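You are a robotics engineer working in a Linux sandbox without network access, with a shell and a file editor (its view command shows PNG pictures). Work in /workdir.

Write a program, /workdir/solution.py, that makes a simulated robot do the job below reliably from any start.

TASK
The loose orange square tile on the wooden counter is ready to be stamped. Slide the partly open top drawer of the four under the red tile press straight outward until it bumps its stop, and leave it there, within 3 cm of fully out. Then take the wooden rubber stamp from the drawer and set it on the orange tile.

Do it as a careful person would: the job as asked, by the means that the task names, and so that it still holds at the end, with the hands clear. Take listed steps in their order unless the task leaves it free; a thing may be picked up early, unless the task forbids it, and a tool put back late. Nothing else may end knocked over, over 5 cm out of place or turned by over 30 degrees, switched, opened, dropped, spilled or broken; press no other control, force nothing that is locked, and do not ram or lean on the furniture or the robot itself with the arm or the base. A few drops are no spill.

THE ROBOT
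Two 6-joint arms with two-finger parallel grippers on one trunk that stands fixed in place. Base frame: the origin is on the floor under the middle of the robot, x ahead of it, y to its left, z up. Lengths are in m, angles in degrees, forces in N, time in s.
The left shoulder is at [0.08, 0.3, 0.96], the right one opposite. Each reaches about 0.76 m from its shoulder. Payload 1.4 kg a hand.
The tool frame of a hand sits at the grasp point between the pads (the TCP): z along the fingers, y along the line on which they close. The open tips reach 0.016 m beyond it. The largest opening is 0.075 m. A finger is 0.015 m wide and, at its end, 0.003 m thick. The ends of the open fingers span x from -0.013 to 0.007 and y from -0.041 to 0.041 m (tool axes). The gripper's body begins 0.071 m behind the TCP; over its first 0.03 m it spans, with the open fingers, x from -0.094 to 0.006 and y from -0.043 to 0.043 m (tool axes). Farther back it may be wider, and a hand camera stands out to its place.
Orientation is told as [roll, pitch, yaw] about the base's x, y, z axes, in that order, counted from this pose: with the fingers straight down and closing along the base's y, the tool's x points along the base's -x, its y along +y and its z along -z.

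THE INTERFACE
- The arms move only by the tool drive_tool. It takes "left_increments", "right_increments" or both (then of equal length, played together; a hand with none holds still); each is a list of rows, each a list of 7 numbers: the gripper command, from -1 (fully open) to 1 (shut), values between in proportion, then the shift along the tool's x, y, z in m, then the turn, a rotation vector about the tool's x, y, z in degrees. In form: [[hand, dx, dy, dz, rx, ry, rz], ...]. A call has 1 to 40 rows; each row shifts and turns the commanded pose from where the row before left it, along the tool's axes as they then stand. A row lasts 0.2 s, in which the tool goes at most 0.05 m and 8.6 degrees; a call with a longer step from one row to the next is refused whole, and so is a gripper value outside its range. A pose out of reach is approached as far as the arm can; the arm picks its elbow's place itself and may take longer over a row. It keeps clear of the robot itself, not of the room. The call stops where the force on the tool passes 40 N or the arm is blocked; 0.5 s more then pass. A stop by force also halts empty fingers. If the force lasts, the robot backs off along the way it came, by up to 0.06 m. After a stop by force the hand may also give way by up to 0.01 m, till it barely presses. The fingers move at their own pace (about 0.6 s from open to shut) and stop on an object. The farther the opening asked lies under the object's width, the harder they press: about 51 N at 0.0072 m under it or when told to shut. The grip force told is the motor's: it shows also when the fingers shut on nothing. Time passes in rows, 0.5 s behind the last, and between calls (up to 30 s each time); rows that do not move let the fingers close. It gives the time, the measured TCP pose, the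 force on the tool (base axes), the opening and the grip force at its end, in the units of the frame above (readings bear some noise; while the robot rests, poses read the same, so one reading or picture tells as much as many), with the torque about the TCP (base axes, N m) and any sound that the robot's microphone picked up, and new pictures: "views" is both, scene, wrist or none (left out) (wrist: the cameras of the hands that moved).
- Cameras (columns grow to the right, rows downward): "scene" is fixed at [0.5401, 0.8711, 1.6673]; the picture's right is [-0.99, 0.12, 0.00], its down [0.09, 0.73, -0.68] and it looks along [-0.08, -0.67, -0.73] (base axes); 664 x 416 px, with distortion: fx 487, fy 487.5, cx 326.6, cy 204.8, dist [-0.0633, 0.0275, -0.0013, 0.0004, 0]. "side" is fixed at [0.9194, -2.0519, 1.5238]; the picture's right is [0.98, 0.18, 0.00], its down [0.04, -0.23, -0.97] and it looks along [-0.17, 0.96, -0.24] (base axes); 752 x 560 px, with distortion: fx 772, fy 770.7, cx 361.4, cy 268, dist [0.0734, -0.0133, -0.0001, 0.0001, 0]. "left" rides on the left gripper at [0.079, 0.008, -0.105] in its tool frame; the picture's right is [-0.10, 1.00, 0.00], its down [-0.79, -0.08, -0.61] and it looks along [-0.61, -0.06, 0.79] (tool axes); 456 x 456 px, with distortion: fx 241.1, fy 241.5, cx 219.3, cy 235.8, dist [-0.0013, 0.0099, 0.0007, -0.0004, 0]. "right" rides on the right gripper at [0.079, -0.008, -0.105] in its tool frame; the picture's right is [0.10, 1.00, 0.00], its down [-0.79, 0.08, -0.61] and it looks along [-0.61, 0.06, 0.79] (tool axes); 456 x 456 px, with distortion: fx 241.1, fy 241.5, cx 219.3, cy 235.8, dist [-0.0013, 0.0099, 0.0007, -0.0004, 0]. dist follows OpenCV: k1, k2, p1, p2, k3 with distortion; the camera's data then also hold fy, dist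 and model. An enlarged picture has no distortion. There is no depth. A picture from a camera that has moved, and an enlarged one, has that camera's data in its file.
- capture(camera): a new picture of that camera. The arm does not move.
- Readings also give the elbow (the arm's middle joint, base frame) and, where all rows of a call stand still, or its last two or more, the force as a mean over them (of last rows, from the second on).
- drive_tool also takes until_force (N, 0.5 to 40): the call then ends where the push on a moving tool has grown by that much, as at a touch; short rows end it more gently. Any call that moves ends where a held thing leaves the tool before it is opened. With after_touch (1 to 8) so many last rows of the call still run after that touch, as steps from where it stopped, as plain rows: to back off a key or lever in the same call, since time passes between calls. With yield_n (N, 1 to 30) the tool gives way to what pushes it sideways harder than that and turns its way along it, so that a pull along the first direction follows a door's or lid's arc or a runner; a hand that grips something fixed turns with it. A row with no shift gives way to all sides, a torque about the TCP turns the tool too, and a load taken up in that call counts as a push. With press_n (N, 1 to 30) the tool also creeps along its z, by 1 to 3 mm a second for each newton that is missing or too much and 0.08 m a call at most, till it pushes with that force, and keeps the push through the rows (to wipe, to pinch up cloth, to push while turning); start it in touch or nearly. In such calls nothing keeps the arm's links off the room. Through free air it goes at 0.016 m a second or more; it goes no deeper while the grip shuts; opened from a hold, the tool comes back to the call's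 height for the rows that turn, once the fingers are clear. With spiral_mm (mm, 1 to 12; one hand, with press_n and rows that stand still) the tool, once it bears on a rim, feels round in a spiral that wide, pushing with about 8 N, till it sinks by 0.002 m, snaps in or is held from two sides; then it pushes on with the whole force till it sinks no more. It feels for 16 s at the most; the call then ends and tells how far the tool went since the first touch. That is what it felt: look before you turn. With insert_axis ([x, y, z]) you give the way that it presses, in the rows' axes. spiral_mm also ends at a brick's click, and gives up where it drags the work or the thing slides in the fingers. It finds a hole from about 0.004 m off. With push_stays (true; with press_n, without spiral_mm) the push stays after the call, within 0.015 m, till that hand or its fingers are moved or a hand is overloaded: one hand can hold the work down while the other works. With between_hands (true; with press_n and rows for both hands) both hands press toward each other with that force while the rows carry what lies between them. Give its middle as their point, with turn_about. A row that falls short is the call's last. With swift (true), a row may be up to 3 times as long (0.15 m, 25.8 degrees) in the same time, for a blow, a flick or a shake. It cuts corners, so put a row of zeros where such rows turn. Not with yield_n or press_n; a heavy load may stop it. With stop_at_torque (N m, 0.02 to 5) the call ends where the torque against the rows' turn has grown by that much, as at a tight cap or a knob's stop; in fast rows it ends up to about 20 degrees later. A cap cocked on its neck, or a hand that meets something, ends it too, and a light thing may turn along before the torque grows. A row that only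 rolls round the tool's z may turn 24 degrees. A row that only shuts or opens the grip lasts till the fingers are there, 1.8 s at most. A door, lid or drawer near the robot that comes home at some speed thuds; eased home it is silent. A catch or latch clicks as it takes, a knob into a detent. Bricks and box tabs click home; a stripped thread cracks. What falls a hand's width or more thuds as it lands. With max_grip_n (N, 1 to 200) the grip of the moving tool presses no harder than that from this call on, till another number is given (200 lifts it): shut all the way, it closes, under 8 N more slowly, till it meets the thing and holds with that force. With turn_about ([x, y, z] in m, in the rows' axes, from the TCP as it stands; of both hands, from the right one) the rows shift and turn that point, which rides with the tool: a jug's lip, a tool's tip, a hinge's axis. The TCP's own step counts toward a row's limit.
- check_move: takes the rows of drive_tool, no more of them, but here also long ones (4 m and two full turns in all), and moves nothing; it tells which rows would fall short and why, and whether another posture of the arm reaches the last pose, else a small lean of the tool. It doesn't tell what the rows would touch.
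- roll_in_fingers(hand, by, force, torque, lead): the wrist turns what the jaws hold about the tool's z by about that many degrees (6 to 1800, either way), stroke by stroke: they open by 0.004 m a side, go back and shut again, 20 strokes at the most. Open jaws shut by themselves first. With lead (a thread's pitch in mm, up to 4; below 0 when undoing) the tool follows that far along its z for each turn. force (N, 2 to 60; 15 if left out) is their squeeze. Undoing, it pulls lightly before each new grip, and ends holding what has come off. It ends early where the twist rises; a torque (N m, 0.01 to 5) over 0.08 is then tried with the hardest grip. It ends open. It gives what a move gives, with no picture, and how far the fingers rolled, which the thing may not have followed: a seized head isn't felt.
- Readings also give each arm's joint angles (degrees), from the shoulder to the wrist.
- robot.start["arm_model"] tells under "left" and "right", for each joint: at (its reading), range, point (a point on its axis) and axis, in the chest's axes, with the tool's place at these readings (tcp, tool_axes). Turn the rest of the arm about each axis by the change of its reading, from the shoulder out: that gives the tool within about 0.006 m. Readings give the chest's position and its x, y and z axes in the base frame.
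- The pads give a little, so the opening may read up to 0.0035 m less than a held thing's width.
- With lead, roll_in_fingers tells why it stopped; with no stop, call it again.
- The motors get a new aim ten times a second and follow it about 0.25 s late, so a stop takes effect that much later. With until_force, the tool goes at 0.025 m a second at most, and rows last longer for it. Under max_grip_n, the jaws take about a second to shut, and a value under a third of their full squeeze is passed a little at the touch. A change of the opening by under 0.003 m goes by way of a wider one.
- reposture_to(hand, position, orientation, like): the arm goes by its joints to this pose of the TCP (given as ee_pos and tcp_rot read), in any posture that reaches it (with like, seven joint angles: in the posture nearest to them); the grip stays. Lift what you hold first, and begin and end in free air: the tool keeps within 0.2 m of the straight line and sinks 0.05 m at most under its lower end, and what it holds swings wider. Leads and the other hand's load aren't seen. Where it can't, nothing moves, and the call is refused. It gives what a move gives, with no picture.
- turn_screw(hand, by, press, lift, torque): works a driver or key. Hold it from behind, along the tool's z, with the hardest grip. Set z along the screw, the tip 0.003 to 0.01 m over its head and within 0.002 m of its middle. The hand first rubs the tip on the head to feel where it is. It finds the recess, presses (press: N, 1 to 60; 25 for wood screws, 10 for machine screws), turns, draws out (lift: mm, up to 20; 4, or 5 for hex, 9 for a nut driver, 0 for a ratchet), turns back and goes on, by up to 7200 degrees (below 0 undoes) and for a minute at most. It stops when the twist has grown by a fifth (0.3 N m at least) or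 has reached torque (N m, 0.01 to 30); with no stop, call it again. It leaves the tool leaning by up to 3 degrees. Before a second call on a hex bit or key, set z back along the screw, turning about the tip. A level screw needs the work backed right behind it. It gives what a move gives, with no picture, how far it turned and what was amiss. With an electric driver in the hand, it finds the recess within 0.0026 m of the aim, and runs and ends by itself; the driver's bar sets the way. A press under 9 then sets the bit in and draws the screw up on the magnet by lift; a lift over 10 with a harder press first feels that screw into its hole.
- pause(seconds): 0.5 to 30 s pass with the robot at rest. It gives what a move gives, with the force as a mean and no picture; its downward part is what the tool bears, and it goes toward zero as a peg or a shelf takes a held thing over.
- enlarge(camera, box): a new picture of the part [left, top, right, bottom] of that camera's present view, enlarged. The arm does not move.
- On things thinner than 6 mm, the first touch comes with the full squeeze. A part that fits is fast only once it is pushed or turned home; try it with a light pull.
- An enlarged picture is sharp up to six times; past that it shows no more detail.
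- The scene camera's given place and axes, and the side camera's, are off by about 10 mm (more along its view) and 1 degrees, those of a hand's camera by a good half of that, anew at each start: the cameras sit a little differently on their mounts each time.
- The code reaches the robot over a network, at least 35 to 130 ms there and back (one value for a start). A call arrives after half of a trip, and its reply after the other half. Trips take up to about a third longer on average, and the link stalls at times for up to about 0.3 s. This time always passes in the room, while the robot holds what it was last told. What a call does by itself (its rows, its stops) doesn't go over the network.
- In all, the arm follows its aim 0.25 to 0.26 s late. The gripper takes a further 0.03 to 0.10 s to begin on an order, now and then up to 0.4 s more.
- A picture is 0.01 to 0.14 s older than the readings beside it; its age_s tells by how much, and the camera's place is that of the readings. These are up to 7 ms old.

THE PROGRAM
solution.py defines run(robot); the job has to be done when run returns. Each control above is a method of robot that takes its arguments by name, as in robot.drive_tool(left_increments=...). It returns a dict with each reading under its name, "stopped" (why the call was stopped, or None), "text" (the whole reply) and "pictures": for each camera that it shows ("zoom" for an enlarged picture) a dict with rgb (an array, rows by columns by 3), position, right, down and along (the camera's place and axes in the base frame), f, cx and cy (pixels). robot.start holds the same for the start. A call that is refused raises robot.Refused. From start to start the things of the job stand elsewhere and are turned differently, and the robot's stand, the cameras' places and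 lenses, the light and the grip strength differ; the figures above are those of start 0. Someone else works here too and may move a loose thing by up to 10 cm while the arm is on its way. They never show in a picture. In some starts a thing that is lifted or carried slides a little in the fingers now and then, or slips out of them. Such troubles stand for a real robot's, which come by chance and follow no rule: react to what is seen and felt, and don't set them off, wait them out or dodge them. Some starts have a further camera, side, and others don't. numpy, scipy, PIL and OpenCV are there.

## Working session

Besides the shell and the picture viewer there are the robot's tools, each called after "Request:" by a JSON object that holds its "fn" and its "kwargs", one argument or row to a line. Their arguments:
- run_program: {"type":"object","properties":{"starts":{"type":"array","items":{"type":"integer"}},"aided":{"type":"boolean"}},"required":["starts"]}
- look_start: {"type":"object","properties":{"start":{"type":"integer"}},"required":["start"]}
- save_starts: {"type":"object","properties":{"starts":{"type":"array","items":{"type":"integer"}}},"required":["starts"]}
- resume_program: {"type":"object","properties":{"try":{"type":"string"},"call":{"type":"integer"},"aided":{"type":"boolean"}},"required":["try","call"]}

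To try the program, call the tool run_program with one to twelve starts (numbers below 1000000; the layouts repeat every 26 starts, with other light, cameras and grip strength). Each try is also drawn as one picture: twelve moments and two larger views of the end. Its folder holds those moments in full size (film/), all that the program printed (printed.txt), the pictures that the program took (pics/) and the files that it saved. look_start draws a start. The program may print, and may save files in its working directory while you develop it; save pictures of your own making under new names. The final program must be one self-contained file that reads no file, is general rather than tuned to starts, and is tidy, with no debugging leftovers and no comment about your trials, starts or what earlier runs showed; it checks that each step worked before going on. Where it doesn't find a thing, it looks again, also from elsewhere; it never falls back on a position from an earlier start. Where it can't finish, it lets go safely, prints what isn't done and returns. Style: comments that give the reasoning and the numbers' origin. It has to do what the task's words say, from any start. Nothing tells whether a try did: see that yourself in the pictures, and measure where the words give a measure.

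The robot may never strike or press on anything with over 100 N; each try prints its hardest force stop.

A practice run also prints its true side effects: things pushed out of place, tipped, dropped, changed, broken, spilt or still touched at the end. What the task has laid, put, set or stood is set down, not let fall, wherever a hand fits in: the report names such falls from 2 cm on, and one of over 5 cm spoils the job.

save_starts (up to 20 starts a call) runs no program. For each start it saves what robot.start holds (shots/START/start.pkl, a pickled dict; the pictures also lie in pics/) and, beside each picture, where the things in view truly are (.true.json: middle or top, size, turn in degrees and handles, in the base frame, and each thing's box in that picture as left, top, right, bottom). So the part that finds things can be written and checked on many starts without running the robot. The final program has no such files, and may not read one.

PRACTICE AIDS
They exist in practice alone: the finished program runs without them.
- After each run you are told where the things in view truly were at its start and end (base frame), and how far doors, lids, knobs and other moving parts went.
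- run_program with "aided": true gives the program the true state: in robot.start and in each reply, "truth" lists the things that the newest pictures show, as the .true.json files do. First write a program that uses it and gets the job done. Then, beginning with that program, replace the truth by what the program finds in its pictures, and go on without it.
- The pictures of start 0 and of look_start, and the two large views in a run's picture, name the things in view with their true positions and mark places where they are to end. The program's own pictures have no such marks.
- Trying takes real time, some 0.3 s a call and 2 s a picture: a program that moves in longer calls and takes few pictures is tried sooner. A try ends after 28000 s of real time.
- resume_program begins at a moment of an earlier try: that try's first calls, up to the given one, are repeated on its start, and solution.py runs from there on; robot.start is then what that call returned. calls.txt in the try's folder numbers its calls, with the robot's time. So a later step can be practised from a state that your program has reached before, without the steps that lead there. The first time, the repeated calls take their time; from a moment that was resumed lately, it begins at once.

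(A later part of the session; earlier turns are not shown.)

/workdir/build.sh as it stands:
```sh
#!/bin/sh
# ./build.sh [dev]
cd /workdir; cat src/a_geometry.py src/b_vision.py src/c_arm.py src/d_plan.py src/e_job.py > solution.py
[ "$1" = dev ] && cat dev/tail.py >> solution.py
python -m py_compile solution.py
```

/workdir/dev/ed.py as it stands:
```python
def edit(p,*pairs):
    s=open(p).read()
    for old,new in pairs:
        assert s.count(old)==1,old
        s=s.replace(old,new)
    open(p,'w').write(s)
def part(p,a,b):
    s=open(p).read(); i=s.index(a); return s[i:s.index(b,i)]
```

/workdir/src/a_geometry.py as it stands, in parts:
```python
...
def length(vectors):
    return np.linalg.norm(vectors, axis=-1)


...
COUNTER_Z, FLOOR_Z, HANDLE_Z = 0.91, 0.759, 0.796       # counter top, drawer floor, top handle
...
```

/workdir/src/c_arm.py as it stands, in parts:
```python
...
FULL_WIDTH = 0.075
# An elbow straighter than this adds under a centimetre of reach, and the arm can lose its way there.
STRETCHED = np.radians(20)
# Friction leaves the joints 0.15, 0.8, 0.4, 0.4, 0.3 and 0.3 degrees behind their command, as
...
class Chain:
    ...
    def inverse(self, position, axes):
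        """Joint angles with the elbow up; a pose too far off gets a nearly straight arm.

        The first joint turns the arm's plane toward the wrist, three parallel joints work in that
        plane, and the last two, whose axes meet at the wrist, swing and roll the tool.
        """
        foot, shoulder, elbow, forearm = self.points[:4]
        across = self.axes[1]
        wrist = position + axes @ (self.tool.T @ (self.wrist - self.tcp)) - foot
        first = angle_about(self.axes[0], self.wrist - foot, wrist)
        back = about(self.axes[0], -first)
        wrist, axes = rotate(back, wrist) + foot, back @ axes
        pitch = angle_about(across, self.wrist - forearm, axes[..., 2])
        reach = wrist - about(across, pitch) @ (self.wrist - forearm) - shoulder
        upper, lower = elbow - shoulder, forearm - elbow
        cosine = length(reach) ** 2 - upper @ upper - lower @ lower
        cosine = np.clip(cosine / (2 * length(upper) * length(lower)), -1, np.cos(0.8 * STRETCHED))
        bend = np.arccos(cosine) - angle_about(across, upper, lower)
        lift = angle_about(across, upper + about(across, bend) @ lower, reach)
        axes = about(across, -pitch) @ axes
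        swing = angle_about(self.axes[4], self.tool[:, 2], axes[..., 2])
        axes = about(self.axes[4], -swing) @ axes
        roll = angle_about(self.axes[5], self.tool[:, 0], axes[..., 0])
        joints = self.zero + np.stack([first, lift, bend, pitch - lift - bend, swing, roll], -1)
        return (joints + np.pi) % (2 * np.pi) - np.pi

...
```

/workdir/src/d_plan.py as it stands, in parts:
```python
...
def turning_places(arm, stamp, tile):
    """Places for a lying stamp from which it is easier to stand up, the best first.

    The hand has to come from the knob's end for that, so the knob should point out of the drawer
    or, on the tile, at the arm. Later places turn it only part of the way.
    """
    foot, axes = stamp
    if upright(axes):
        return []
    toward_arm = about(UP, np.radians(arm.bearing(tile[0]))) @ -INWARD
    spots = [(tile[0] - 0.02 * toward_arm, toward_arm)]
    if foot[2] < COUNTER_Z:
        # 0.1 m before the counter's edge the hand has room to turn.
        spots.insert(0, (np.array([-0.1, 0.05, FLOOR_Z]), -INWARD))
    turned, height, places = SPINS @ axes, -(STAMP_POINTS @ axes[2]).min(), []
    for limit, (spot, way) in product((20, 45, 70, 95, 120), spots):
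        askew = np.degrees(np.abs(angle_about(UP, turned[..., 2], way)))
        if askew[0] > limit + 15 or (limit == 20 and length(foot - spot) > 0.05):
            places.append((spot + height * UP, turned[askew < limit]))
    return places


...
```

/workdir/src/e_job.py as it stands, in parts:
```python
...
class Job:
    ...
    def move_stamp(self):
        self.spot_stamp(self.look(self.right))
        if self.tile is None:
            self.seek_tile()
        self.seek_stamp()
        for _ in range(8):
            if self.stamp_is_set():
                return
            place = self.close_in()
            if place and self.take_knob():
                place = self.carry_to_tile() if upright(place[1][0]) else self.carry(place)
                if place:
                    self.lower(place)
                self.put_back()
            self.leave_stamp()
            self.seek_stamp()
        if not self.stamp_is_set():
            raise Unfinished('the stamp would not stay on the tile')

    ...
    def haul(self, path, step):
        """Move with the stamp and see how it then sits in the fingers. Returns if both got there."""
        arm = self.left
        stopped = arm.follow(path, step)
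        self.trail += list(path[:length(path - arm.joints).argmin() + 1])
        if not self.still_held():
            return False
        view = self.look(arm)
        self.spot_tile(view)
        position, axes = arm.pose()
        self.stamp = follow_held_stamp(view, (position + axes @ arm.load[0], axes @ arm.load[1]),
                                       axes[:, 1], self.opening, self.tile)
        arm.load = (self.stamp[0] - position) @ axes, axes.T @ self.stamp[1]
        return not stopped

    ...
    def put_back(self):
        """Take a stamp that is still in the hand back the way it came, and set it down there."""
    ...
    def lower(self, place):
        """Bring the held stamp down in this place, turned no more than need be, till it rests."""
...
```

```bash
cd /workdir; cat > /tmp/e1.py <<'E'
import sys; sys.path.insert(0,'dev')
from ed import *
edit('src/c_arm.py',
("""# An elbow straighter than this adds under a centimetre of reach, and the arm can lose its way there.
""","""# The arm is straight where the elbow reads 14 degrees; any nearer to that, it can lose its way.
"""),
("a pose too far off gets a nearly straight arm.","a pose too far off gets a straight arm."),
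("""        cosine = np.clip(cosine / (2 * length(upper) * length(lower)), -1, np.cos(0.8 * STRETCHED))
""","""        cosine = np.clip(cosine / (2 * length(upper) * length(lower)), -1, 1)
"""))
edit('src/e_job.py',
("""                    self.lower(place)
                self.put_back()
""","""                    self.lower(place)
            self.put_back()
"""),
('''"""Move with the stamp and see how it then sits in the fingers. Returns if both got there."""''',
 '''"""Move with the stamp and see how it then sits in the fingers. False unless both arrive."""'''),
)
edit('src/d_plan.py',("np.array([-0.1, 0.05, FLOOR_Z])","np.array([-0.1, 0, FLOOR_Z])"))
E
python /tmp/e1.py && ./build.sh && cd dev && (timeout 560 python y7.py 0 > /tmp/y0.txt & timeout 560 python y7.py 1 > /tmp/y1.txt; wait; cat /tmp/y0.txt /tmp/y1.txt | sort -n)
```

```text
 0 stamp [-0.022 -0.038] tile [0.151 0.227] grip  -25 45  150 sl  21 gap 25 mg  7 | shift  0 place   12 45  151 sl  20 gap 36 mg 17 | moved 9/10 [[0.25, 0.21]]
 1 stamp [-0.036  0.049] tile [0.112 0.229] grip    5 35    0 sl   0 gap 26 mg 21 | shift  0 place   18 35    0 sl   0 gap 47 mg 38 | moved 10/10 []
 2 stamp [0.009 0.023] tile [0.051 0.143] grip  -15 40  165 sl  11 gap 18 mg  3 | shift  0 place    1 40  165 sl  11 gap 38 mg 15 | moved 10/10 []
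 3 stamp [-0.182  0.021] tile [0.121 0.213] grip  -20 35    0 sl   0 gap 30 mg 32 | shift  0 place   -9 35    0 sl   0 gap 45 mg 25 | moved 10/10 []
 4 stamp [0.003 0.006] tile [0.1   0.211] grip  -25 40  150 sl  23 gap 16 mg  2 | shift  0 place    3 41  153 sl  20 gap 29 mg 13 | moved 10/10 []
 5 stamp [-0.085  0.015] tile [0.158 0.216] grip  -45 40    0 sl   0 gap 42 mg 64 | shift  0 place  -20 40    0 sl   0 gap 49 mg 46 | moved 10/10 []
 6 stamp [-0.077 -0.037] tile [0.123 0.228] grip  -50 35    0 sl   0 gap 30 mg 51 | shift  0 place  -18 35    0 sl   0 gap 43 mg 67 | moved 10/10 []
 7 stamp [-0.1    0.139] tile [0.144 0.211] grip   -5 45   -0 sl  -0 gap 27 mg 48 | shift  0 place  -15 45    0 sl   0 gap 49 mg 37 | moved 10/10 []
 8 stamp [-0.012 -0.005] tile [0.174 0.223] grip  -35 45  142 sl  25 gap 19 mg  3 | shift  0 place   -5 47  150 sl  20 gap 41 mg  2 | moved 7/10 [[0.23, 0.22], [0.22, 0.24], [0.24, 0.21]]
 9 stamp [-0.11   0.058] tile [0.088 0.199] grip   -5 40   -0 sl  -0 gap 43 mg 14 | shift  0 place   -3 40    0 sl   0 gap 49 mg 31 | moved 10/10 []
10 stamp [-0.061  0.148] tile [0.106 0.224] grip    5 40   -0 sl  -0 gap 25 mg 23 | shift  0 place   -9 40    0 sl   0 gap 49 mg 36 | moved 10/10 []
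11 stamp [-0.084  0.172] tile [0.19  0.212] grip   20 35    0 sl   0 gap 16 mg 24 | shift  0 place    1 35    0 sl   0 gap 40 mg 28 | moved 10/10 []
12 stamp [-0.081  0.131] tile [0.052 0.169] grip   -5 40   -0 sl  -0 gap 34 mg 32 | shift  0 place  -29 40    0 sl   0 gap 49 mg 29 | moved 9/10 [[0.04, 0.08]]
13 stamp [-0.024  0.078] tile [0.055 0.213] grip   -0 45  180 sl   0 gap 34 mg  6 | shift  0 place   13 45 -180 sl  -0 gap 37 mg  6 | moved 4/10 [[0.13, 0.21], [0.15, 0.2], [0.14, 0.21]]
14 stamp [-0.06   0.074] tile [0.114 0.227] grip    0 40    0 sl   0 gap 43 mg 40 | shift  0 place    4 40    0 sl   0 gap 49 mg 29 | moved 10/10 []
15 stamp [-0.008  0.13 ] tile [0.147 0.225] grip    0 30    0 sl   0 gap 12 mg  7 | shift  0 place  -32 30    0 sl   0 gap 33 mg 25 | moved 5/10 [[0.2, 0.24], [0.21, 0.22], [0.21, 0.21]]
16 stamp [-0.113 -0.004] tile [0.141 0.22 ] grip  -15 45   -0 sl   0 gap 49 mg 22 | shift  0 place   -1 45    0 sl   0 gap 49 mg 30 | moved 9/10 [[0.24, 0.21]]
17 stamp [-0.009  0.055] tile [0.058 0.216] grip    5 45  180 sl   0 gap 34 mg  3 | shift  0 place   22 45 -180 sl  -0 gap 38 mg  7 | moved 7/10 [[0.14, 0.22], [0.14, 0.24], [0.12, 0.22]]
18 stamp [-0.076  0.018] tile [0.067 0.204] grip  -90 55    0 sl   0 gap 28 mg 16 | shift  0 place  -38 55    0 sl   0 gap 49 mg 23 | moved 5/10 [[0.05, 0.15], [0.06, 0.15], [0.16, 0.22]]
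19 stamp [-0.031  0.122] tile [0.132 0.238] grip    0 35    0 sl   0 gap 25 mg 36 | shift  0 place    6 35    0 sl   0 gap 42 mg 44 | moved 10/10 []
20 stamp [-0.001  0.146] tile [0.065 0.159] grip   10 45  180 sl   0 gap 25 mg 11 | shift  0 place   16 45 -180 sl  -0 gap 42 mg  9 | moved 10/10 []
21 stamp [-0.141  0.168] tile [0.13 0.23] grip   20 40    0 sl   0 gap 18 mg 21 | shift  0 place  -22 40    0 sl   0 gap 49 mg 25 | moved 5/10 [[0.2, 0.22], [0.19, 0.23], [0.2, 0.24]]
22 stamp [-0.041  0.064] tile [0.045 0.083] grip   -5 35    0 sl  -0 gap 22 mg 20 | shift  0 place  -32 35    0 sl   0 gap 50 mg 27 | moved 7/10 [[0.03, -0.01], [0.06, 0.0], [0.04, -0.0]]
23 stamp [-0.006  0.121] tile [0.062 0.224] grip    5 50  180 sl   0 gap 28 mg 15 | shift  0 place   11 50 -180 sl  -0 gap 48 mg  9 | moved 10/10 []
24 stamp [-0.056  0.081] tile [0.051 0.181] grip  -10 40  173 sl   6 gap 21 mg 10 | shift  0 place   -2 40  173 sl   6 gap 30 mg  3 | moved 9/10 [[0.04, 0.13]]
25 stamp [-0.071 -0.019] tile [0.073 0.231] grip  -50 25  -38 sl -33 gap 21 mg 13 | shift  0 place  -15 28  -23 sl -20 gap 42 mg 54 | moved 10/10 []
```

```bash
cd /workdir; cat src/a_geometry.py; wc solution.py; awk 'length>103{print FILENAME": "FNR": "length}' solution.py; python -m pyflakes solution.py 2>&1 | head
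```

```text
"""Pull the top drawer under the tile press out to its stop and set its stamp on the orange tile.

Everything is found with the two hand cameras. Each picture is matched to the edges of the
furniture, whose shape is known but whose place is not. That gives the hand's true pose, and from
these poses both arms are calibrated as the job goes on, because their readings are off by
degrees. The right hand pulls the drawer. The left hand, on the tile's side, moves the stamp, with
a grip that is searched for, since the stamp may stand right under the edge of the counter.

Poses are (position, axes) in the furniture's frame unless a comment says otherwise: the origin is
on the floor under the middle of the shut top drawer's handle, x points into the cabinet, y to the
left and z up. Lengths are in metres.
"""
from contextlib import suppress
from itertools import product

import cv2
import numpy as np
from scipy.ndimage import binary_fill_holes, map_coordinates
from scipy.optimize import least_squares, minimize
from scipy.spatial import ConvexHull
from scipy.spatial.transform import Rotation
from scipy.special import expit

INWARD, LEFT, UP = np.eye(3)


class Unfinished(Exception):
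    """A step can't be done; the message says why."""


# ---------------------------------------------------------------------------------------- geometry

def turn(vector):
    """Rotation matrices for rotation vectors (radians)."""
    return Rotation.from_rotvec(vector).as_matrix()


def turn_of(axes):
    return Rotation.from_matrix(axes).as_rotvec()


def about(axis, angles):
    return turn(np.multiply.outer(angles, axis))


def rotate(axes, vectors):
    return (axes @ vectors[..., None])[..., 0]


def length(vectors):
    return np.linalg.norm(vectors, axis=-1)


def unit(vectors):
    return vectors / length(vectors)[..., None]


def grid(*values):
    """All combinations of the values, one to a row."""
    return np.stack(np.meshgrid(*values, indexing='ij'), -1).reshape(-1, len(values))


def steps(limit, step):
    return np.arange(-limit, limit + step / 2, step)


def pointing(azimuth, dip, roll=0):
    """Tool axes for fingers that point this way (degrees); at roll 0 the camera hangs beneath."""
    angles = np.stack(np.broadcast_arrays(azimuth, np.subtract(dip, 90), np.negative(roll)), -1)
    return Rotation.from_euler('ZYZ', angles, degrees=True).as_matrix() @ np.diag([-1, 1, -1])


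def hidden(eye, points, boxes):
    """Which points a box hides. Boxes are shrunk by 2 mm, so as not to hide their own edges."""
    sight = points - eye
    sight = np.where(np.abs(sight) < 1e-9, 1e-9, sight)[:, None]
    low, high = (boxes[..., 0] + 0.002 - eye) / sight, (boxes[..., 1] - 0.002 - eye) / sight
    enter, leave = np.minimum(low, high).max(-1), np.maximum(low, high).min(-1)
    return ((enter < leave) & (leave > 0) & (enter < 1)).any(1)


def box_distance(points, box):
    """Distance of points from a box, negative inside it."""
    box = np.asarray(box, points.dtype)
    x, y, z = (np.maximum(low - points[..., i], points[..., i] - high)
               for i, (low, high) in enumerate(box))
    outside = np.sqrt(np.maximum(x, 0) ** 2 + np.maximum(y, 0) ** 2 + np.maximum(z, 0) ** 2)
    return outside + np.minimum(np.maximum(np.maximum(x, y), z), 0)


# ---------------------------------------------------------------------------- shapes of the things
# All sizes were measured in pictures from the hand cameras, to about a millimetre. A box is given
# by its ranges in x, y and z; the top drawer's parts are given as they stand when it is shut.

COUNTER_Z, FLOOR_Z, HANDLE_Z = 0.91, 0.759, 0.796       # counter top, drawer floor, top handle
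TRAVEL = 0.475                                          # the runners' length from shut to the stop
FACE_X, HALF_WIDTH = 0.0396, 0.2573                     # the drawer fronts
TILE_SIDE, TILE_Z = 0.11, COUNTER_Z + 0.011

COUNTER = ((-0.0014, 0.62), (-1.5, 0.2806), (0.8715, COUNTER_Z))
PRESS_BASE = ((0.1226, 0.3792), (-0.0347, 0.132), (COUNTER_Z, 0.9248))
PRESS_HEAD = ((0.1723, 0.3433), (0.0272, 0.0804), (1.0776, 1.1281))
DRAWER_FRONT = ((FACE_X, 0.0568), (-HALF_WIDTH, HALF_WIDTH), (0.7282, 0.8674))
FIXED_BOXES = np.array([
    COUNTER, PRESS_BASE, PRESS_HEAD,
    ((0.303, 0.3433), (0.0272, 0.0804), (0.9248, 1.0776)),              # the press's column
    ((FACE_X, 0.62), (-1.5, 0.2792), (0.1645, 0.7282)),                 # below the top drawer
    ((FACE_X, 0.62), (-1.5, -HALF_WIDTH), (0.7282, 0.8715)),            # to its right
    ((0.0568, 0.62), (HALF_WIDTH, 0.2792), (0.7282, 0.8715))])          # to its left
DRAWER_BOXES = np.array([
    DRAWER_FRONT,
    ((0.0568, 0.54), (0.2154, 0.2279), (0.745, 0.8374)),                # side walls
    ((0.0568, 0.54), (-0.2279, -0.2154), (0.745, 0.8374)),
    ((0.54, 0.554), (-0.2279, 0.2279), (0.745, 0.8374)),                # back wall
    ((0.0568, 0.54), (-0.2279, 0.2279), (0.745, FLOOR_Z))])
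# Round parts of the press and the tile on its base, boxed generously; only for keeping clear.
PRESS_PARTS = np.array([
    ((0.13, 0.37), (-0.03, 0.127), (COUNTER_Z, 0.94)),
    ((0.14, 0.26), (-0.008, 0.112), (0.98, 1.005)),
    ((0.168, 0.4), (-0.02, 0.082), (COUNTER_Z, 1.4))])


def line(x, y, z):
    """The two ends of an edge along the one coordinate that is given as a range."""
    return np.array([np.broadcast_to(value, 2) for value in (x, y, z)]).T


def panel(x, y, z):
    return [line(x, side, z) for side in y] + [line(x, y, level) for level in z]


def box_edges(x, y, z):
    return panel(x[0], y, z) + panel(x[1], y, z) + [line(x, a, b) for a in y for b in z]


FIXED_EDGES = np.array([
    *(line(-0.0014, (-0.7, 0.2806), z) for z in COUNTER[2]),
    *(line(COUNTER[0], 0.2806, z) for z in COUNTER[2]),
    line(-0.0014, 0.2806, COUNTER[2]),
    *(line(FACE_X, y, (0.1645, 0.7282)) for y in (0.2792, HALF_WIDTH, -0.2593, -0.633)),
    # The three lower drawers: seams, sunk panels and handles; then the door beside them.
    *(line(FACE_X, (-HALF_WIDTH, HALF_WIDTH), z) for z in (0.5818, 0.4488, 0.1645)),
    *panel(FACE_X, (-0.2217, 0.2217), (0.4829, 0.5483)),
    *panel(FACE_X, (-0.1983, 0.1983), (0.2307, 0.385)),
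    *(line(0, (-0.104, 0.104), z) for z in (0.6537, 0.5121, 0.411)),
    *panel(FACE_X, (-0.559, -0.3286), (0.2425, 0.6577)),
    *box_edges(*PRESS_BASE), *box_edges(*PRESS_HEAD),
    *(line(x, y, (0.9248, 1.0776)) for x in (0.303, 0.3433) for y in PRESS_HEAD[1])])
DRAWER_EDGES = np.array([
    *box_edges(*DRAWER_FRONT),
    *panel(FACE_X, (-0.2217, 0.2217), (0.7662, 0.8313)),
    line(0, (-0.104, 0.104), HANDLE_Z),
    *(line((0.0568, 0.54), y, 0.8374) for y in (0.2154, 0.2279, -0.2154, -0.2279)),
    *(line((0.0568, 0.54), y, FLOOR_Z) for y in (0.2154, -0.2154)),
    *panel(0.54, (-0.2154, 0.2154), (FLOOR_Z, 0.8374))])


def furniture_boxes(opening):
    return np.vstack([FIXED_BOXES, DRAWER_BOXES - opening * INWARD[:, None]])


def furniture_edges(opening):
    return np.vstack([FIXED_EDGES, DRAWER_EDGES - opening * INWARD])


def turned_part(*rings):
    """Points on a turned piece of wood, from (height, radius) pairs."""
    angles = np.linspace(0, 2 * np.pi, 20, endpoint=False)
    return np.array([(r * np.cos(a), r * np.sin(a), z) for z, r in rings for a in angles])


# The stamp, from the middle of its foot: a block with a pear-shaped knob, widest at KNOB. The block
# is 0.05 by 0.028; its bevels and the dark rubber make it look a little smaller.
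KNOB, KNOB_RADIUS = 0.056 * UP, 0.013
STAMP_BLOCK = grid([-0.024, 0.024], [-0.012, 0.012], [0.003, 0.017])
STAMP_NECK = turned_part((0.017, 0.0075), (0.036, 0.005))
STAMP_HEAD = turned_part((0.036, 0.005), (KNOB[2], KNOB_RADIUS), (0.0675, 0.0105), (0.071, 0))
STAMP_POINTS = np.vstack([grid([-0.025, 0.025], [-0.014, 0.014], [0, 0.017]), STAMP_HEAD[20:60:5]])
# It can rest on its foot, on a long side, or on a short end with the knob sunk by 17 degrees.
STAMP_RESTS = (np.eye(3), about(INWARD, np.radians(90)), about(LEFT, np.radians(107)))

# A finger's outline as its camera sees it (tool axes, y counted outward from the pad).
FINGER_OUTLINE = np.array([
    (-0.04, 0, -0.0284), (-0.03, 0, -0.0163), (-0.018, 0, 0.0024), (-0.011, 0, 0.0104),
    (-0.004, 0, 0.016), (0.005, 0.0015, 0.016), (0.006, 0.0028, 0.01), (0.006, 0.0063, -0.01),
    (0.006, 0.0142, -0.03)])


def wire(corners, spacing):
    """Points along the edges and face diagonals of the convex body with these corners."""
    corners = np.array(corners, float)
    pairs = {tuple(sorted((face[i], face[i - 1])))
             for face in ConvexHull(corners).simplices for i in range(3)}
    points = np.vstack([
        np.linspace(corners[a], corners[b], int(length(corners[a] - corners[b]) / spacing) + 2)
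        for a, b in sorted(pairs)])
    return points[np.unique(np.round(points / 0.005), axis=0, return_index=True)[1]]


# For keeping clear, a finger is three convex pieces between these cross-sections.
FINGER_TIP = [(0.005, 0, 0.016), (0.005, 0.002, 0.016), (-0.005, 0.001, 0.016)]
FINGER_WAIST = [(-0.025, 0, -0.008), (-0.025, 0.004, -0.008), (0.006, 0.006, -0.01),
                (0.006, 0, -0.01)]
FINGER_SHOULDER = [(-0.045, 0, -0.033), (-0.045, 0.012, -0.033), (-0.045, 0.022, -0.05),
                   (0.006, 0.022, -0.05), (0.006, 0, -0.05)]
FINGER = np.vstack([
    wire(FINGER_TIP + FINGER_WAIST, 0.012), wire(FINGER_WAIST + FINGER_SHOULDER, 0.012),
    wire([*FINGER_SHOULDER, *grid([-0.088], [0, 0.022], [-0.05, -0.066])], 0.02)])
PALM = wire(grid([-0.094, 0.006], [-0.046, 0.046], [-0.06, -0.09]), 0.02)
# Balls (x, y, z, radius) for the gripper's motor, the camera's rod and the camera.
HAND_BALLS = np.array([*((-0.044, 0, z, 0.032) for z in np.arange(-0.2, -0.09, 0.02)),
                       *((x, 0, -0.12, 0.007) for x in np.arange(-0.01, 0.08, 0.015)),
                       (0.087, 0, -0.115, 0.021)])


def both_fingers(points, width):
    one = points + width / 2 * LEFT
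    return np.stack([one * [1, -1, 1], one])

 1612  9973 80269 solution.py
solution.py: 488: 105
solution.py: 560: 106
solution.py: 562: 105
solution.py: 640: 104
python3.13: No module named pyflakes
```

```bash
cd /workdir; cat src/b_vision.py
```

```text
# ---------------------------------------------------------------------------------------- pictures

def sample(image, pixels):
    return map_coordinates(image, [pixels[..., 1], pixels[..., 0]], order=1, output=float)


def disc(size):
    return cv2.getStructuringElement(cv2.MORPH_ELLIPSE, (size, size))


class View:
    """A hand camera's picture without its distortion.

    eye and axes, the camera's pose in the furniture's frame, are filled in once they are known.
    """

    def __init__(self, picture, width):
        self.focal = np.array([picture['f'], picture.get('fy', picture['f'])], float)
        self.centre = np.array([picture['cx'], picture['cy']], float)
        self.size = np.array(picture['rgb'].shape[1::-1])
        lens = np.vstack([np.c_[np.diag(self.focal), self.centre], UP])
        source = cv2.initUndistortRectifyMap(
            lens, np.array(picture.get('dist', np.zeros(5)), float), None, lens,
            tuple(map(int, self.size)), cv2.CV_32FC2)[0]
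        self.rgb = cv2.remap(np.ascontiguousarray(picture['rgb']), source, None, cv2.INTER_CUBIC,
                             borderMode=cv2.BORDER_REPLICATE)
        self.free = ((source > 2) & (source < self.size - 3)).all(-1).astype(np.float32)
        self.width = width
        self.eye = self.axes = None
        self.cast = np.zeros(2)     # what this camera and the lamps add to every tint

    def pixels(self, points):
        """Where points, given in the camera's frame, show."""
        return points[..., :2] / np.maximum(points[..., 2:], 1e-3) * self.focal + self.centre

    def project(self, points):
        return self.pixels((points - self.eye) @ self.axes)

    def rays(self, pixels):
        flat = (pixels - self.centre) / self.focal
        return unit(np.concatenate([flat, np.ones_like(flat[..., :1])], -1))

    def mask_hand(self, mount, mount_axes):
        """Take what the camera's own fingers and palm cover out of the usable part."""
        finger = np.vstack([FINGER_OUTLINE, grid([-0.06, 0.008], [0, 0.023], [-0.05, -0.068])])
        palm = grid([-0.09, 0.008], [-0.05, 0.05], [-0.055, -0.09])
        covered = np.zeros(self.free.shape, np.uint8)
        for part in (*both_fingers(finger, self.width), palm):
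            corners = np.clip(self.pixels((part - mount) @ mount_axes), -3000, 3000)
            cv2.fillConvexPoly(covered, cv2.convexHull(corners.astype(np.int32)), 1)
        covered[int(self.pixels(([0.008, 0, -0.072] - mount) @ mount_axes)[1]):] = 1
        self.free[cv2.dilate(covered, np.ones((7, 7), np.uint8)) > 0] = 0

    def sees(self, points, boxes):
        return (sample(self.free, self.project(points)) > 0.9) & ~hidden(self.eye, points, boxes)

    def tints(self):
        """log(red/green) and log(green/blue) of each pixel: as shown, and of the light itself.

        The pictures are gamma coded, and up to 4 % of white is taken off all three channels. So
        dark things are shown in deep colours, while the light's own tint is alike in sun and shade.
        """
        shown = cv2.GaussianBlur(self.rgb.astype(np.float32), (0, 0), 0.6)
        light = (shown / 269 + 0.052) ** 2.4
        least = np.minimum(light.min(2, keepdims=True), 0.04)
        light += 0.4 * np.sqrt(least) - least
        return -np.diff(np.log(shown + 4)) - self.cast / 2.25, -np.diff(np.log(light)) - self.cast

    def cut_off(self):
        """The pixels that are too bright for their red to be known."""
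        return self.rgb[..., 0] > 250


def find_mount(views, mount, mount_axes):
    """The camera's true place in the tool frame, from the outline of the dark, open fingers.

    Only the fingers are dark in all of the views. The told place can be 15 mm off.
    """
    bright = np.max([cv2.GaussianBlur(v.rgb.max(2).astype(np.float32), (0, 0), 0.7)
                     for v in views], 0)
    third = len(bright) // 3
    bright = np.clip((bright - np.percentile(bright[third:2 * third], 5)) / 100, 0, 1)
    along = np.linspace(0, len(FINGER_OUTLINE) - 1, 33)
    outline = np.array([np.interp(along, range(len(c)), c) for c in FINGER_OUTLINE.T]).T
    outline = both_fingers(outline, views[0].width)

    def contrast(places):
        pixels = views[0].pixels((outline - np.atleast_2d(places)[:, None, None]) @ mount_axes)
        outward = unit(np.gradient(pixels, axis=2))[..., ::-1] * [[[-1.5, 1.5]], [[1.5, -1.5]]]
        return (sample(bright, pixels + outward) - sample(bright, pixels - outward)).mean((1, 2))

    places = mount + grid(steps(0.02, 0.002), steps(0.016, 0.001), steps(0.026, 0.002))
    best = places[contrast(places).argmax()]
    fit = minimize(lambda place: -contrast(place)[0], best, method='Nelder-Mead',
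                   options={'initial_simplex': best + 0.001 * np.eye(4, 3), 'xatol': 1e-4})
    # A true outline has a contrast of 0.6 or more on this scale.
    return fit.x if -fit.fun > 0.35 else mount


# --------------------------------------------------------------------------- finding the furniture

def room_axes(view, guess, turns, doubt):
    """The camera's axes that make the most straight edges run along x, y or z.

    The search tries the guess turned by each of turns; doubt (radians) is how good the guess is.
    """
    found = [np.zeros((0, 2, 2))]
    for grey in (cv2.cvtColor(view.rgb, cv2.COLOR_RGB2GRAY), view.rgb[..., 2].copy()):
        grey = cv2.resize(grey, None, fx=2, fy=2, interpolation=cv2.INTER_CUBIC)
        ends = cv2.createLineSegmentDetector(cv2.LSD_REFINE_STD, 0.6, 0.6, 1.0).detect(grey)[0]
        if ends is not None:
            found.append(ends.reshape(-1, 2, 2) / 2 - 0.25)
    ends = np.vstack(found)
    sizes = length(ends[:, 0] - ends[:, 1])
    keep = (sizes > 14) & (sample(view.free, np.linspace(ends[:, 0], ends[:, 1], 7)).mean(0) > 0.6)
    if keep.sum() < 4:
        return guess
    rays, sizes = view.rays(ends[keep]), sizes[keep]
    normals, middles = unit(np.cross(rays[:, 0], rays[:, 1])), unit(rays.sum(1))

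    def misses(axes):
        """The angle by which each edge misses the vanishing point of each axis."""
        return np.abs(axes @ normals.T) / np.sqrt(np.maximum(1 - (axes @ middles.T) ** 2, 0.05))

    tried = turns @ guess
    votes = np.exp(-0.5 * (misses(tried).min(1) / 0.025) ** 2) @ sizes
    axes = tried[(votes - 10 * (length(turn_of(turns)) / doubt) ** 2).argmax()]
    for tolerance in (0.03, 0.02, 0.015, 0.01, 0.01, 0.007, 0.007, 0.007):
        miss = misses(axes)
        weights = sizes ** 2 * np.exp(-0.5 * (miss.min(0) / (tolerance + 0.25 / sizes)) ** 2)
        planes, directions = normals @ axes.T, np.eye(3)[miss.argmin(0)]
        slopes = np.cross(planes, directions)
        pull = (slopes.T * weights) @ (planes * directions).sum(1)
        pull += turn_of(axes @ guess.T) / doubt ** 2
        stiffness = (slopes.T * weights) @ slopes + np.eye(3) * (50 + doubt ** -2)
        axes = turn(-np.linalg.solve(stiffness, pull)) @ axes
    return axes


def edge_maps(view):
    """For x, y and z: how clearly an edge runs along that axis at each pixel, from 0 to 1."""
    logs = cv2.GaussianBlur(np.log(view.rgb.astype(np.float32) + 25), (0, 0), 0.7)
    dx, dy = cv2.Sobel(logs, -1, 1, 0) / 8, cv2.Sobel(logs, -1, 0, 1) / 8
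    pixels = np.indices(view.size).T
    maps = []
    for axis in view.axes:
        run = unit(axis[:2] * view.focal + (view.centre - pixels) * axis[2] + 1e-9)
        x, y = run[..., :1], run[..., 1:]
        across = np.maximum(np.abs(dy * x - dx * y) - 1.5 * np.abs(dx * x + dy * y), 0).max(2)
        maps.append(across / (across + 0.025) * view.free)
    return np.array(maps, np.float32)


def blurred(maps, pixels):
    return np.array([cv2.GaussianBlur(one, (0, 0), pixels) for one in maps])


def edge_points(view, eye, edges, boxes):
    """Points six pixels apart on the edges that show from eye, with each one's axis and edge."""
    spans = edges[:, 1] - edges[:, 0]
    points = edges[:, :1] + np.linspace(0, 1, 601)[1::2, None] * spans[:, None]
    pixels = view.pixels((points - eye) @ view.axes)
    marks = np.cumsum(np.minimum(length(np.gradient(pixels, axis=1)), 6), 1) // 6
    edge, step = np.nonzero(np.diff(marks, prepend=0) > 0)
    points, keep = points[edge, step], sample(view.free, pixels[edge, step]) > 0.9
    # An edge that barely shows past a nearer one would be matched to that one, which is stronger.
    for shift in 0.012 * np.vstack([np.eye(3), -np.eye(3)]):
        keep[keep] = ~hidden(eye + shift, points[keep], boxes)
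    return points[keep], np.abs(spans).argmax(1)[edge[keep]], edge[keep]


def edge_strength(view, maps, points, runs, eyes, axes, order=1):
    pixels = view.pixels((points - eyes[..., None, :]) @ axes)
    where = [np.broadcast_to(runs, pixels.shape[:-1]), pixels[..., 1], pixels[..., 0]]
    return map_coordinates(maps, where, order=order)


def search_eye(view, cells):
    """The camera's place, given its axes, in one of the 0.1 m wide cells with these middles.

    Returns the evidence and the place. Each point of an edge counts for the edge strength beyond
    0.2, which is what a point gets by chance.
    """
    maps = blurred(edge_maps(view), 2.5)
    boxes = furniture_boxes(TRAVEL / 4)
    near = grid(np.arange(-0.045, 0.05, 0.01), np.arange(-0.045, 0.05, 0.01), steps(0.016, 0.008))
    best = (-np.inf, cells[0])
    for cell in cells:
        points, runs, _ = edge_points(view, cell, FIXED_EDGES, boxes)
        evidence = (edge_strength(view, maps, points, runs, cell + near, view.axes, 0) - 0.2).sum(1)
        if evidence.max() > best[0]:
            best = (evidence.max(), cell + near[evidence.argmax()])
    return best


def fit_edges(view, edges, boxes, doubt):
    """Lay the edges on the picture by moving view.eye, good to doubt, and view.axes a little.

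    Returns the mean edge strength, or 0 where too few edges show.
    """
    maps, guess, axes = edge_maps(view), view.eye, view.axes
    points, runs, owners = edge_points(view, guess, edges, boxes)
    # An edge can be mistaken for the wood's grain, so the fewer show, the more the guess counts.
    shown = (np.bincount(owners) >= 4).sum()
    if shown < 6:
        return 0.0
    firmness = 0.05 / shown / doubt ** 2
    shifts = grid(*[steps(1.6 * doubt, 0.4 * doubt)] * 3)
    coarse = edge_strength(view, blurred(maps, 2), points, runs, guess + shifts, axes).mean(1)
    shift = shifts[(coarse - 2 * firmness * length(shifts) ** 2).argmax()]
    maps = blurred(maps, 1.2)

    def pose(x):        # a unit of x moves the edges by about a pixel
        return guess + shift + 0.002 * x[:3], turn(0.004 * x[3:]) @ axes

    def strength(x):
        return edge_strength(view, maps, points, runs, *pose(x)).mean()

    def cost(x):
        return firmness * length(pose(x)[0] - guess) ** 2 + 5e-4 * x[3:] @ x[3:] - strength(x)

    x = minimize(cost, np.zeros(6), options={'eps': 0.02, 'maxiter': 30, 'gtol': 1e-4}).x
    view.eye, view.axes = pose(x)
    return strength(x)


def find_opening(view, openings):
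    """Which of the openings the top drawer shows, or None if it doesn't show clearly."""
    maps = blurred(edge_maps(view), 1.5)
    # Only edges across the runners move in the picture.
    edges = DRAWER_EDGES[DRAWER_EDGES[:, 0, 0] == DRAWER_EDGES[:, 1, 0]]
    evidence = []
    for opening in openings:
        boxes = furniture_boxes(opening)
        points, runs, _ = edge_points(view, view.eye, edges - opening * INWARD, boxes)
        evidence.append((edge_strength(view, maps, points, runs, view.eye, view.axes) - 0.2).sum())
    return openings[np.argmax(evidence)] if max(evidence) > 10 else None


# ------------------------------------------------------------------ finding the tile and the stamp
# Tints under white light, to about 0.05:   counter       tile          stamp's block its knob
#   of the light                            (0.36, 0.42)  (0.83, 0.7)   (0.61, 1.1)   (1.02, 1.1)
#   as shown, where well lit                (0.18, 0.22)  (0.44, 0.48)  (0.33, 0.9)   (0.61, 1.8)
# The ruler has less red than the block; the press and the pencil have more than the knob.

def colour_cast(view, boxes):
    """How far this camera's tints are from those under white light, going by the counter."""
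    points = grid(np.arange(0.01, 0.6, 0.01), np.arange(-0.3, 0.28, 0.01), [COUNTER_Z])
    columns, rows = view.project(points[view.sees(points, boxes)]).astype(int).T
    if len(rows) < 500:
        return None
    red, yellow = view.tints()[1][rows, columns].T
    # Warm light raises both tints, the red to about 1.1 times the yellow.
    red = np.where(view.cut_off()[rows, columns], np.maximum(red, 1.1 * yellow), red)
    return np.median([red, yellow], 1) - [0.36, 0.42]


def within(values, low, high, softness=0.03):
    return expit((values - low) / softness) * expit((high - values) / softness)


class Colours:
    """How much each pixel of a view looks like each thing, from 0 to 1."""

    def __init__(self, view):
        self.shown, light = view.tints()
        red, yellow = np.moveaxis(light, -1, 0)
        self.block = expit((yellow - red - 0.22) / 0.04) * within(red, 0.46, 1) * within(yellow, 0.85, 3)
        self.orange = np.where(view.cut_off(), within(yellow, 0.54, 3),
                               within(red, 0.66, 1.3) * within(yellow, 0.48, 3) * (1 - self.block))
        self.tile = self.orange * np.where(view.cut_off(), 1, within(yellow, 0.52, 0.93))
        press = expit((red - yellow - 0.4) / 0.04) * expit((red - 0.8) / 0.04)
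        # The knob has the tile's hue and glints; what sets it off is that it is dark.
        red, yellow = np.moveaxis(self.shown, -1, 0)
        self.stamp = expit((yellow - red - 0.25) / 0.05) * within(red, 0.2, 0.85) * (1 - press)


def find_tile(view, boxes):
    """The pose of the middle of the tile's top, or None.

    The counter is redrawn from above, and a square that is orange inside and not orange around
    is tried at each place and turn. What the hand, the press or the stamp hide counts for nothing.
    """
    cell = 0.0025
    xs, ys = np.arange(-0.06, 0.62, cell), np.arange(-0.5, 0.34, cell)
    colours, orange, seen = Colours(view), 1, 1
    # A place is in the tile only if it looks orange both on the counter and at the tile's height.
    for level in (COUNTER_Z, TILE_Z):
        points = grid(xs, ys, [level])
        pixels = view.project(points)
        orange = np.minimum(orange, sample(colours.orange, pixels))
        block = sample(colours.block * (1 - colours.orange), pixels)
        seen = np.minimum(seen, view.sees(points, boxes) * (1 - block))
    seen *= unit(view.eye - points)[:, 2] > 0.22        # a glancing view smears the outline
    orange, seen = (a.reshape(len(xs), -1).astype(np.float32) for a in (orange * seen, seen))
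    offsets = grid(steps(0.1, cell), steps(0.1, cell))
    turns, fits = about(UP, np.radians(np.arange(0, 90, 3))), []
    for axes in turns:
        reach = np.abs(offsets @ axes[:2, :2]).max(1).reshape(81, 81) - TILE_SIDE / 2
        inside, rim = (m / m.sum() for m in (reach < 0, (reach > 0.003) & (reach < 0.018)))
        fits.append(cv2.filter2D(2 * orange - seen, -1, inside - 0.5 * rim,
                                 borderType=cv2.BORDER_CONSTANT).ravel())
    fits = np.array(fits)
    # The whole tile with its surroundings would score 1.5. A third of it will do, if all the
    # places that fit nearly as well lie close together.
    near = points[fits.max(0) > fits.max() - 0.04]
    middle = near.mean(0)
    tile = middle, turns[fits.max(1).argmax()]
    inside = inside_tile(points, tile) > 0
    if (fits.max() < 0.4 or length(near - middle).max() > 0.012
            or orange.ravel()[inside].sum() < 0.8 * seen.ravel()[inside].sum()):
        return None
    return tile


class StampMatch:
    """Compares the stamp's outline with the picture around one point, redrawn at 1.5 mm a cell."""
    CELLS, CELL = 110, 0.0015

    def __init__(self, view, colours, middle, boxes, level, tile):
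        self.eye, distance = view.eye, length(middle - view.eye)
        ahead = (middle - view.eye) / distance
        right = unit(np.cross(view.axes[:, 1], ahead))
        self.axes = np.c_[right, np.cross(ahead, right), ahead]
        self.focal = distance / self.CELL
        cells = np.indices((self.CELLS, self.CELLS)).T.reshape(-1, 2) - self.CELLS / 2
        rays = np.c_[cells / self.focal, np.ones(len(cells))] @ self.axes.T
        # Nothing beneath the surface at level, which the stamp is on or over, can hide it.
        depth = np.minimum(distance, abs(view.eye[2] - level - 0.005) / np.maximum(-rays[:, 2], 1e-6))
        points = view.eye + rays * depth[:, None]
        self.seen = view.sees(points, boxes).reshape(self.CELLS, -1, 1).astype(np.float32)
        pixels = view.project(points).reshape(self.CELLS, -1, 2)
        tint = np.dstack([sample(layer, pixels) for layer in np.moveaxis(colours.shown, -1, 0)])
        tint = np.minimum(tint, 0.8)
        likeness, block, orange, clay = (sample(layer, pixels)[..., None] for layer in (
            colours.stamp, colours.block, colours.orange, colours.tile))
        # The shaded sides of the press's base and the shade on the tile can't be told from the knob,
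        # so cells that look like them, with them behind, count for nothing.
        on_base = hidden(view.eye, view.eye + 2 * rays, np.add([PRESS_BASE], [-0.008, 0.008]))
        self.seen[on_base.reshape(block.shape) & (np.maximum(likeness, orange) > 0.2) & (block < 0.5)] = 0
        behind = view.eye + rays * ((view.eye[2] - TILE_Z) / np.maximum(-rays[:, 2:], 1e-6))
        clay = (clay > 0.3) & (inside_tile(behind, tile).reshape(clay.shape) > -0.015 if tile else False)
        self.seen[clay & (likeness > 0.2)] = 0
        # Blur and glints eat into what surely is the stamp, so the cells around that count by how
        # far their tint has gone from the background's toward the stamp's.
        sure = binary_fill_holes((likeness * self.seen)[..., 0] > 0.5)[..., None] * self.seen
        around = cv2.dilate(sure, disc(11))[..., None]

        def spread(where, cells):
            weight = cv2.GaussianBlur(where, (0, 0), cells)[..., None]
            return cv2.GaussianBlur(tint * where, (0, 0), cells) / (weight + 1e-9)

        behind, stamp = spread(self.seen * (1 - around), 5), spread(sure, 2)
        share = ((tint - behind) * (stamp - behind)).sum(-1) / (length(stamp - behind) ** 2 + 1e-4)
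        covered = expit((share - 0.45) / 0.1) * (around * np.maximum(self.seen * ~clay, sure))[..., 0]
        knob = expit((np.where(share > 0.8, tint[..., 0], stamp[..., 0]) - 0.46) / 0.03)
        self.block = (block * self.seen)[..., 0]
        self.picture = np.dstack([covered, covered * knob * (1 - self.block)])

    def draw(self, foot, axes):
        """Two layers: the cells that the stamp covers, and those in which its knob shows."""
        canvas = np.zeros((3 * self.CELLS, 3 * self.CELLS, 2), np.uint8)
        parts = [(STAMP_BLOCK, (255, 0)), (STAMP_NECK, (255, 255)), (STAMP_HEAD, (255, 255))]
        from_below = (self.eye - foot) @ axes[:, 2] < STAMP_BLOCK[:, 2].max()
        for points, colour in parts[::-1] if from_below else parts:
            local = (points @ axes.T + foot - self.eye) @ self.axes
            cells = local[:, :2] / np.maximum(local[:, 2:], 0.01) * self.focal + self.CELLS / 2
            corners = cv2.convexHull(np.round((3 * cells + 1) * 16).astype(np.int32))
            cv2.fillConvexPoly(canvas, corners, colour, shift=4)
        return cv2.resize(canvas, self.seen.shape[:2], interpolation=cv2.INTER_AREA) / 255

    def overlap(self, foot, axes):
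        """Intersection over union of the drawing and of what the picture shows near it."""
        drawn = self.draw(foot, axes)
        near = cv2.dilate(drawn[..., 0], np.ones((11, 11)))[..., None]
        shown = drawn * self.seen
        union = np.maximum(shown, self.picture * near).sum()
        return np.minimum(shown, self.picture).sum() / max(union, 0.45 * drawn.sum(), 1)

    def block_area(self, foot, axes):
        """The area of the drawn block that shows the block's colour."""
        drawn = self.draw(foot, axes)
        return ((drawn[..., 0] - drawn[..., 1]) * self.block).sum() * self.CELL ** 2

    def fit(self, foot, axes, shifts, turns):
        """The overlap and the pose nearby that fits best.

        shifts and turns (about the knob) are the ways it can move, each as long as it is in doubt.
        """
        def pose(x):
            turned = turn(x[len(shifts):] @ turns) @ axes
            return foot + (axes - turned) @ KNOB + x[:len(shifts)] @ shifts, turned

        def misfit(x, blur):
            difference = self.draw(*pose(x)) * self.seen - self.picture
            return cv2.GaussianBlur(difference, (0, 0), blur)[::2, ::2].ravel()

        nudges = np.diag(np.r_[0.001 / length(shifts), 0.04 / length(turns)])
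        x, prior = np.zeros(len(nudges)), 0.1 * np.eye(len(nudges))
        for blur in (4, 4, 3, 2, 2, 1.2, 1.2, 1.2):
            slopes = np.array([(misfit(x + n, blur) - misfit(x - n, blur)) / (2 * n.sum())
                               for n in nudges])
            x -= np.linalg.solve(slopes @ slopes.T + prior, slopes @ misfit(x, blur) + prior @ x)
        return self.overlap(*pose(x)), pose(x)


def supports(opening):
    """The surfaces that the stamp can rest on, as (height, x range, y range)."""
    return [(FLOOR_Z, (0.0568 - opening, 0.54 - opening), (-0.2154, 0.2154)),
            (COUNTER_Z, *COUNTER[:2]), (0.93, *PRESS_BASE[:2])]


def inside_tile(points, tile):
    """How far inside the tile's rim points are, seen from above."""
    return TILE_SIDE / 2 - np.abs((points - tile[0]) @ tile[1])[..., :2].max(-1)


def stamp_guesses(view, colours, opening, tile):
    """For each patch of the block's colour and each way to rest there: the stamp at all turns."""
    mask = cv2.morphologyEx((colours.block * view.free > 0.5).astype(np.uint8), cv2.MORPH_OPEN, disc(3))
    _, _, stats, pixels = cv2.connectedComponentsWithStats(mask)
    areas, spins = stats[:, cv2.CC_STAT_AREA], about(UP, np.radians(np.arange(0, 360, 15)))
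    patches = 1 + np.argsort(-areas[1:])[:5]
    for patch, (level, xs, ys), rest in product(patches, supports(opening), STAMP_RESTS):
        ray = view.axes @ view.rays(pixels[patch])
        height = 0.01 * rest[2, 2] - (STAMP_POINTS @ rest[2]).min()      # of the block's middle
        distance = (level + height - view.eye[2]) / min(ray[2], -1e-6)
        if tile and level == COUNTER_Z:
            nearer = distance + (TILE_Z - level) / min(ray[2], -1e-6)
            distance = nearer if inside_tile(view.eye + nearer * ray, tile) > -0.005 else distance
        middle = view.eye + distance * ray
        # The block shows 5 to 18 square centimetres, less if it is partly hidden.
        if (distance > 0.05 and 1.5e-4 < areas[patch] * (distance / view.focal[0]) ** 2 < 25e-4
                and box_distance(middle, (xs, ys, (0, 2))) < 0.02):
            yield [(middle - 0.01 * axes[:, 2], axes) for axes in spins @ rest]


def find_stamp(view, opening, tile, last):
    """The pose of the stamp's foot where it stands or lies on the furniture, or None.

    Its last pose is tried too, since from close by the knob may hide the block.
    """
    colours = Colours(view)
    found = [(0.68, None)]      # the stamp overlaps by 0.75 or more, other wooden things by 0.6
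    for poses in [[last]] * bool(last) + list(stamp_guesses(view, colours, opening, tile)):
        middle = np.mean([foot + 0.035 * axes[:, 2] for foot, axes in poses], 0)
        level = (poses[0][0][2] + STAMP_POINTS @ poses[0][1][2]).min()
        match = StampMatch(view, colours, middle, furniture_boxes(opening), level, tile)
        overlaps = [match.overlap(*pose) for pose in poses]
        if max(overlaps) > 0.35:
            found.append(match.fit(*poses[np.argmax(overlaps)], 0.02 * np.eye(2, 3), UP[None]))
    return max(found, key=lambda one: one[0])[1]


def follow_held_stamp(view, stamp, closing, opening, tile):
    """The pose of the held stamp, which may have slid or swung in the fingers from where it was."""
    foot, axes = stamp
    knob = foot + axes @ KNOB
    match = StampMatch(view, Colours(view), (foot + knob) / 2, furniture_boxes(opening),
                       foot[2] - 0.02, tile)
    best = max(match.overlap(foot, axes), 0.72), stamp
    least_area = max(match.block_area(foot, axes), 2e-4)
    # It swings most easily about the line on which the pads close. The round knob fits at any swing,
    # so a new pose is believed only if it fits clearly better and the block is seen in it.
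    for swung in about(closing, np.radians([0, -25, 25, -50, 50])) @ axes:
        fit = match.fit(knob - swung @ KNOB, swung, 0.004 * match.axes.T[:2], 0.3 * np.eye(3))
        if fit[0] > best[0] + 0.03 and match.block_area(*fit[1]) > least_area:
            best = fit
    return best[1]
```

```bash
cd /workdir; ./build.sh; grep -n "dbg\|pickle\|open(" solution.py; md5sum solution.py
```

```text
ce2c491cf50fa8550cb130f2cde2d2cc  solution.py
```

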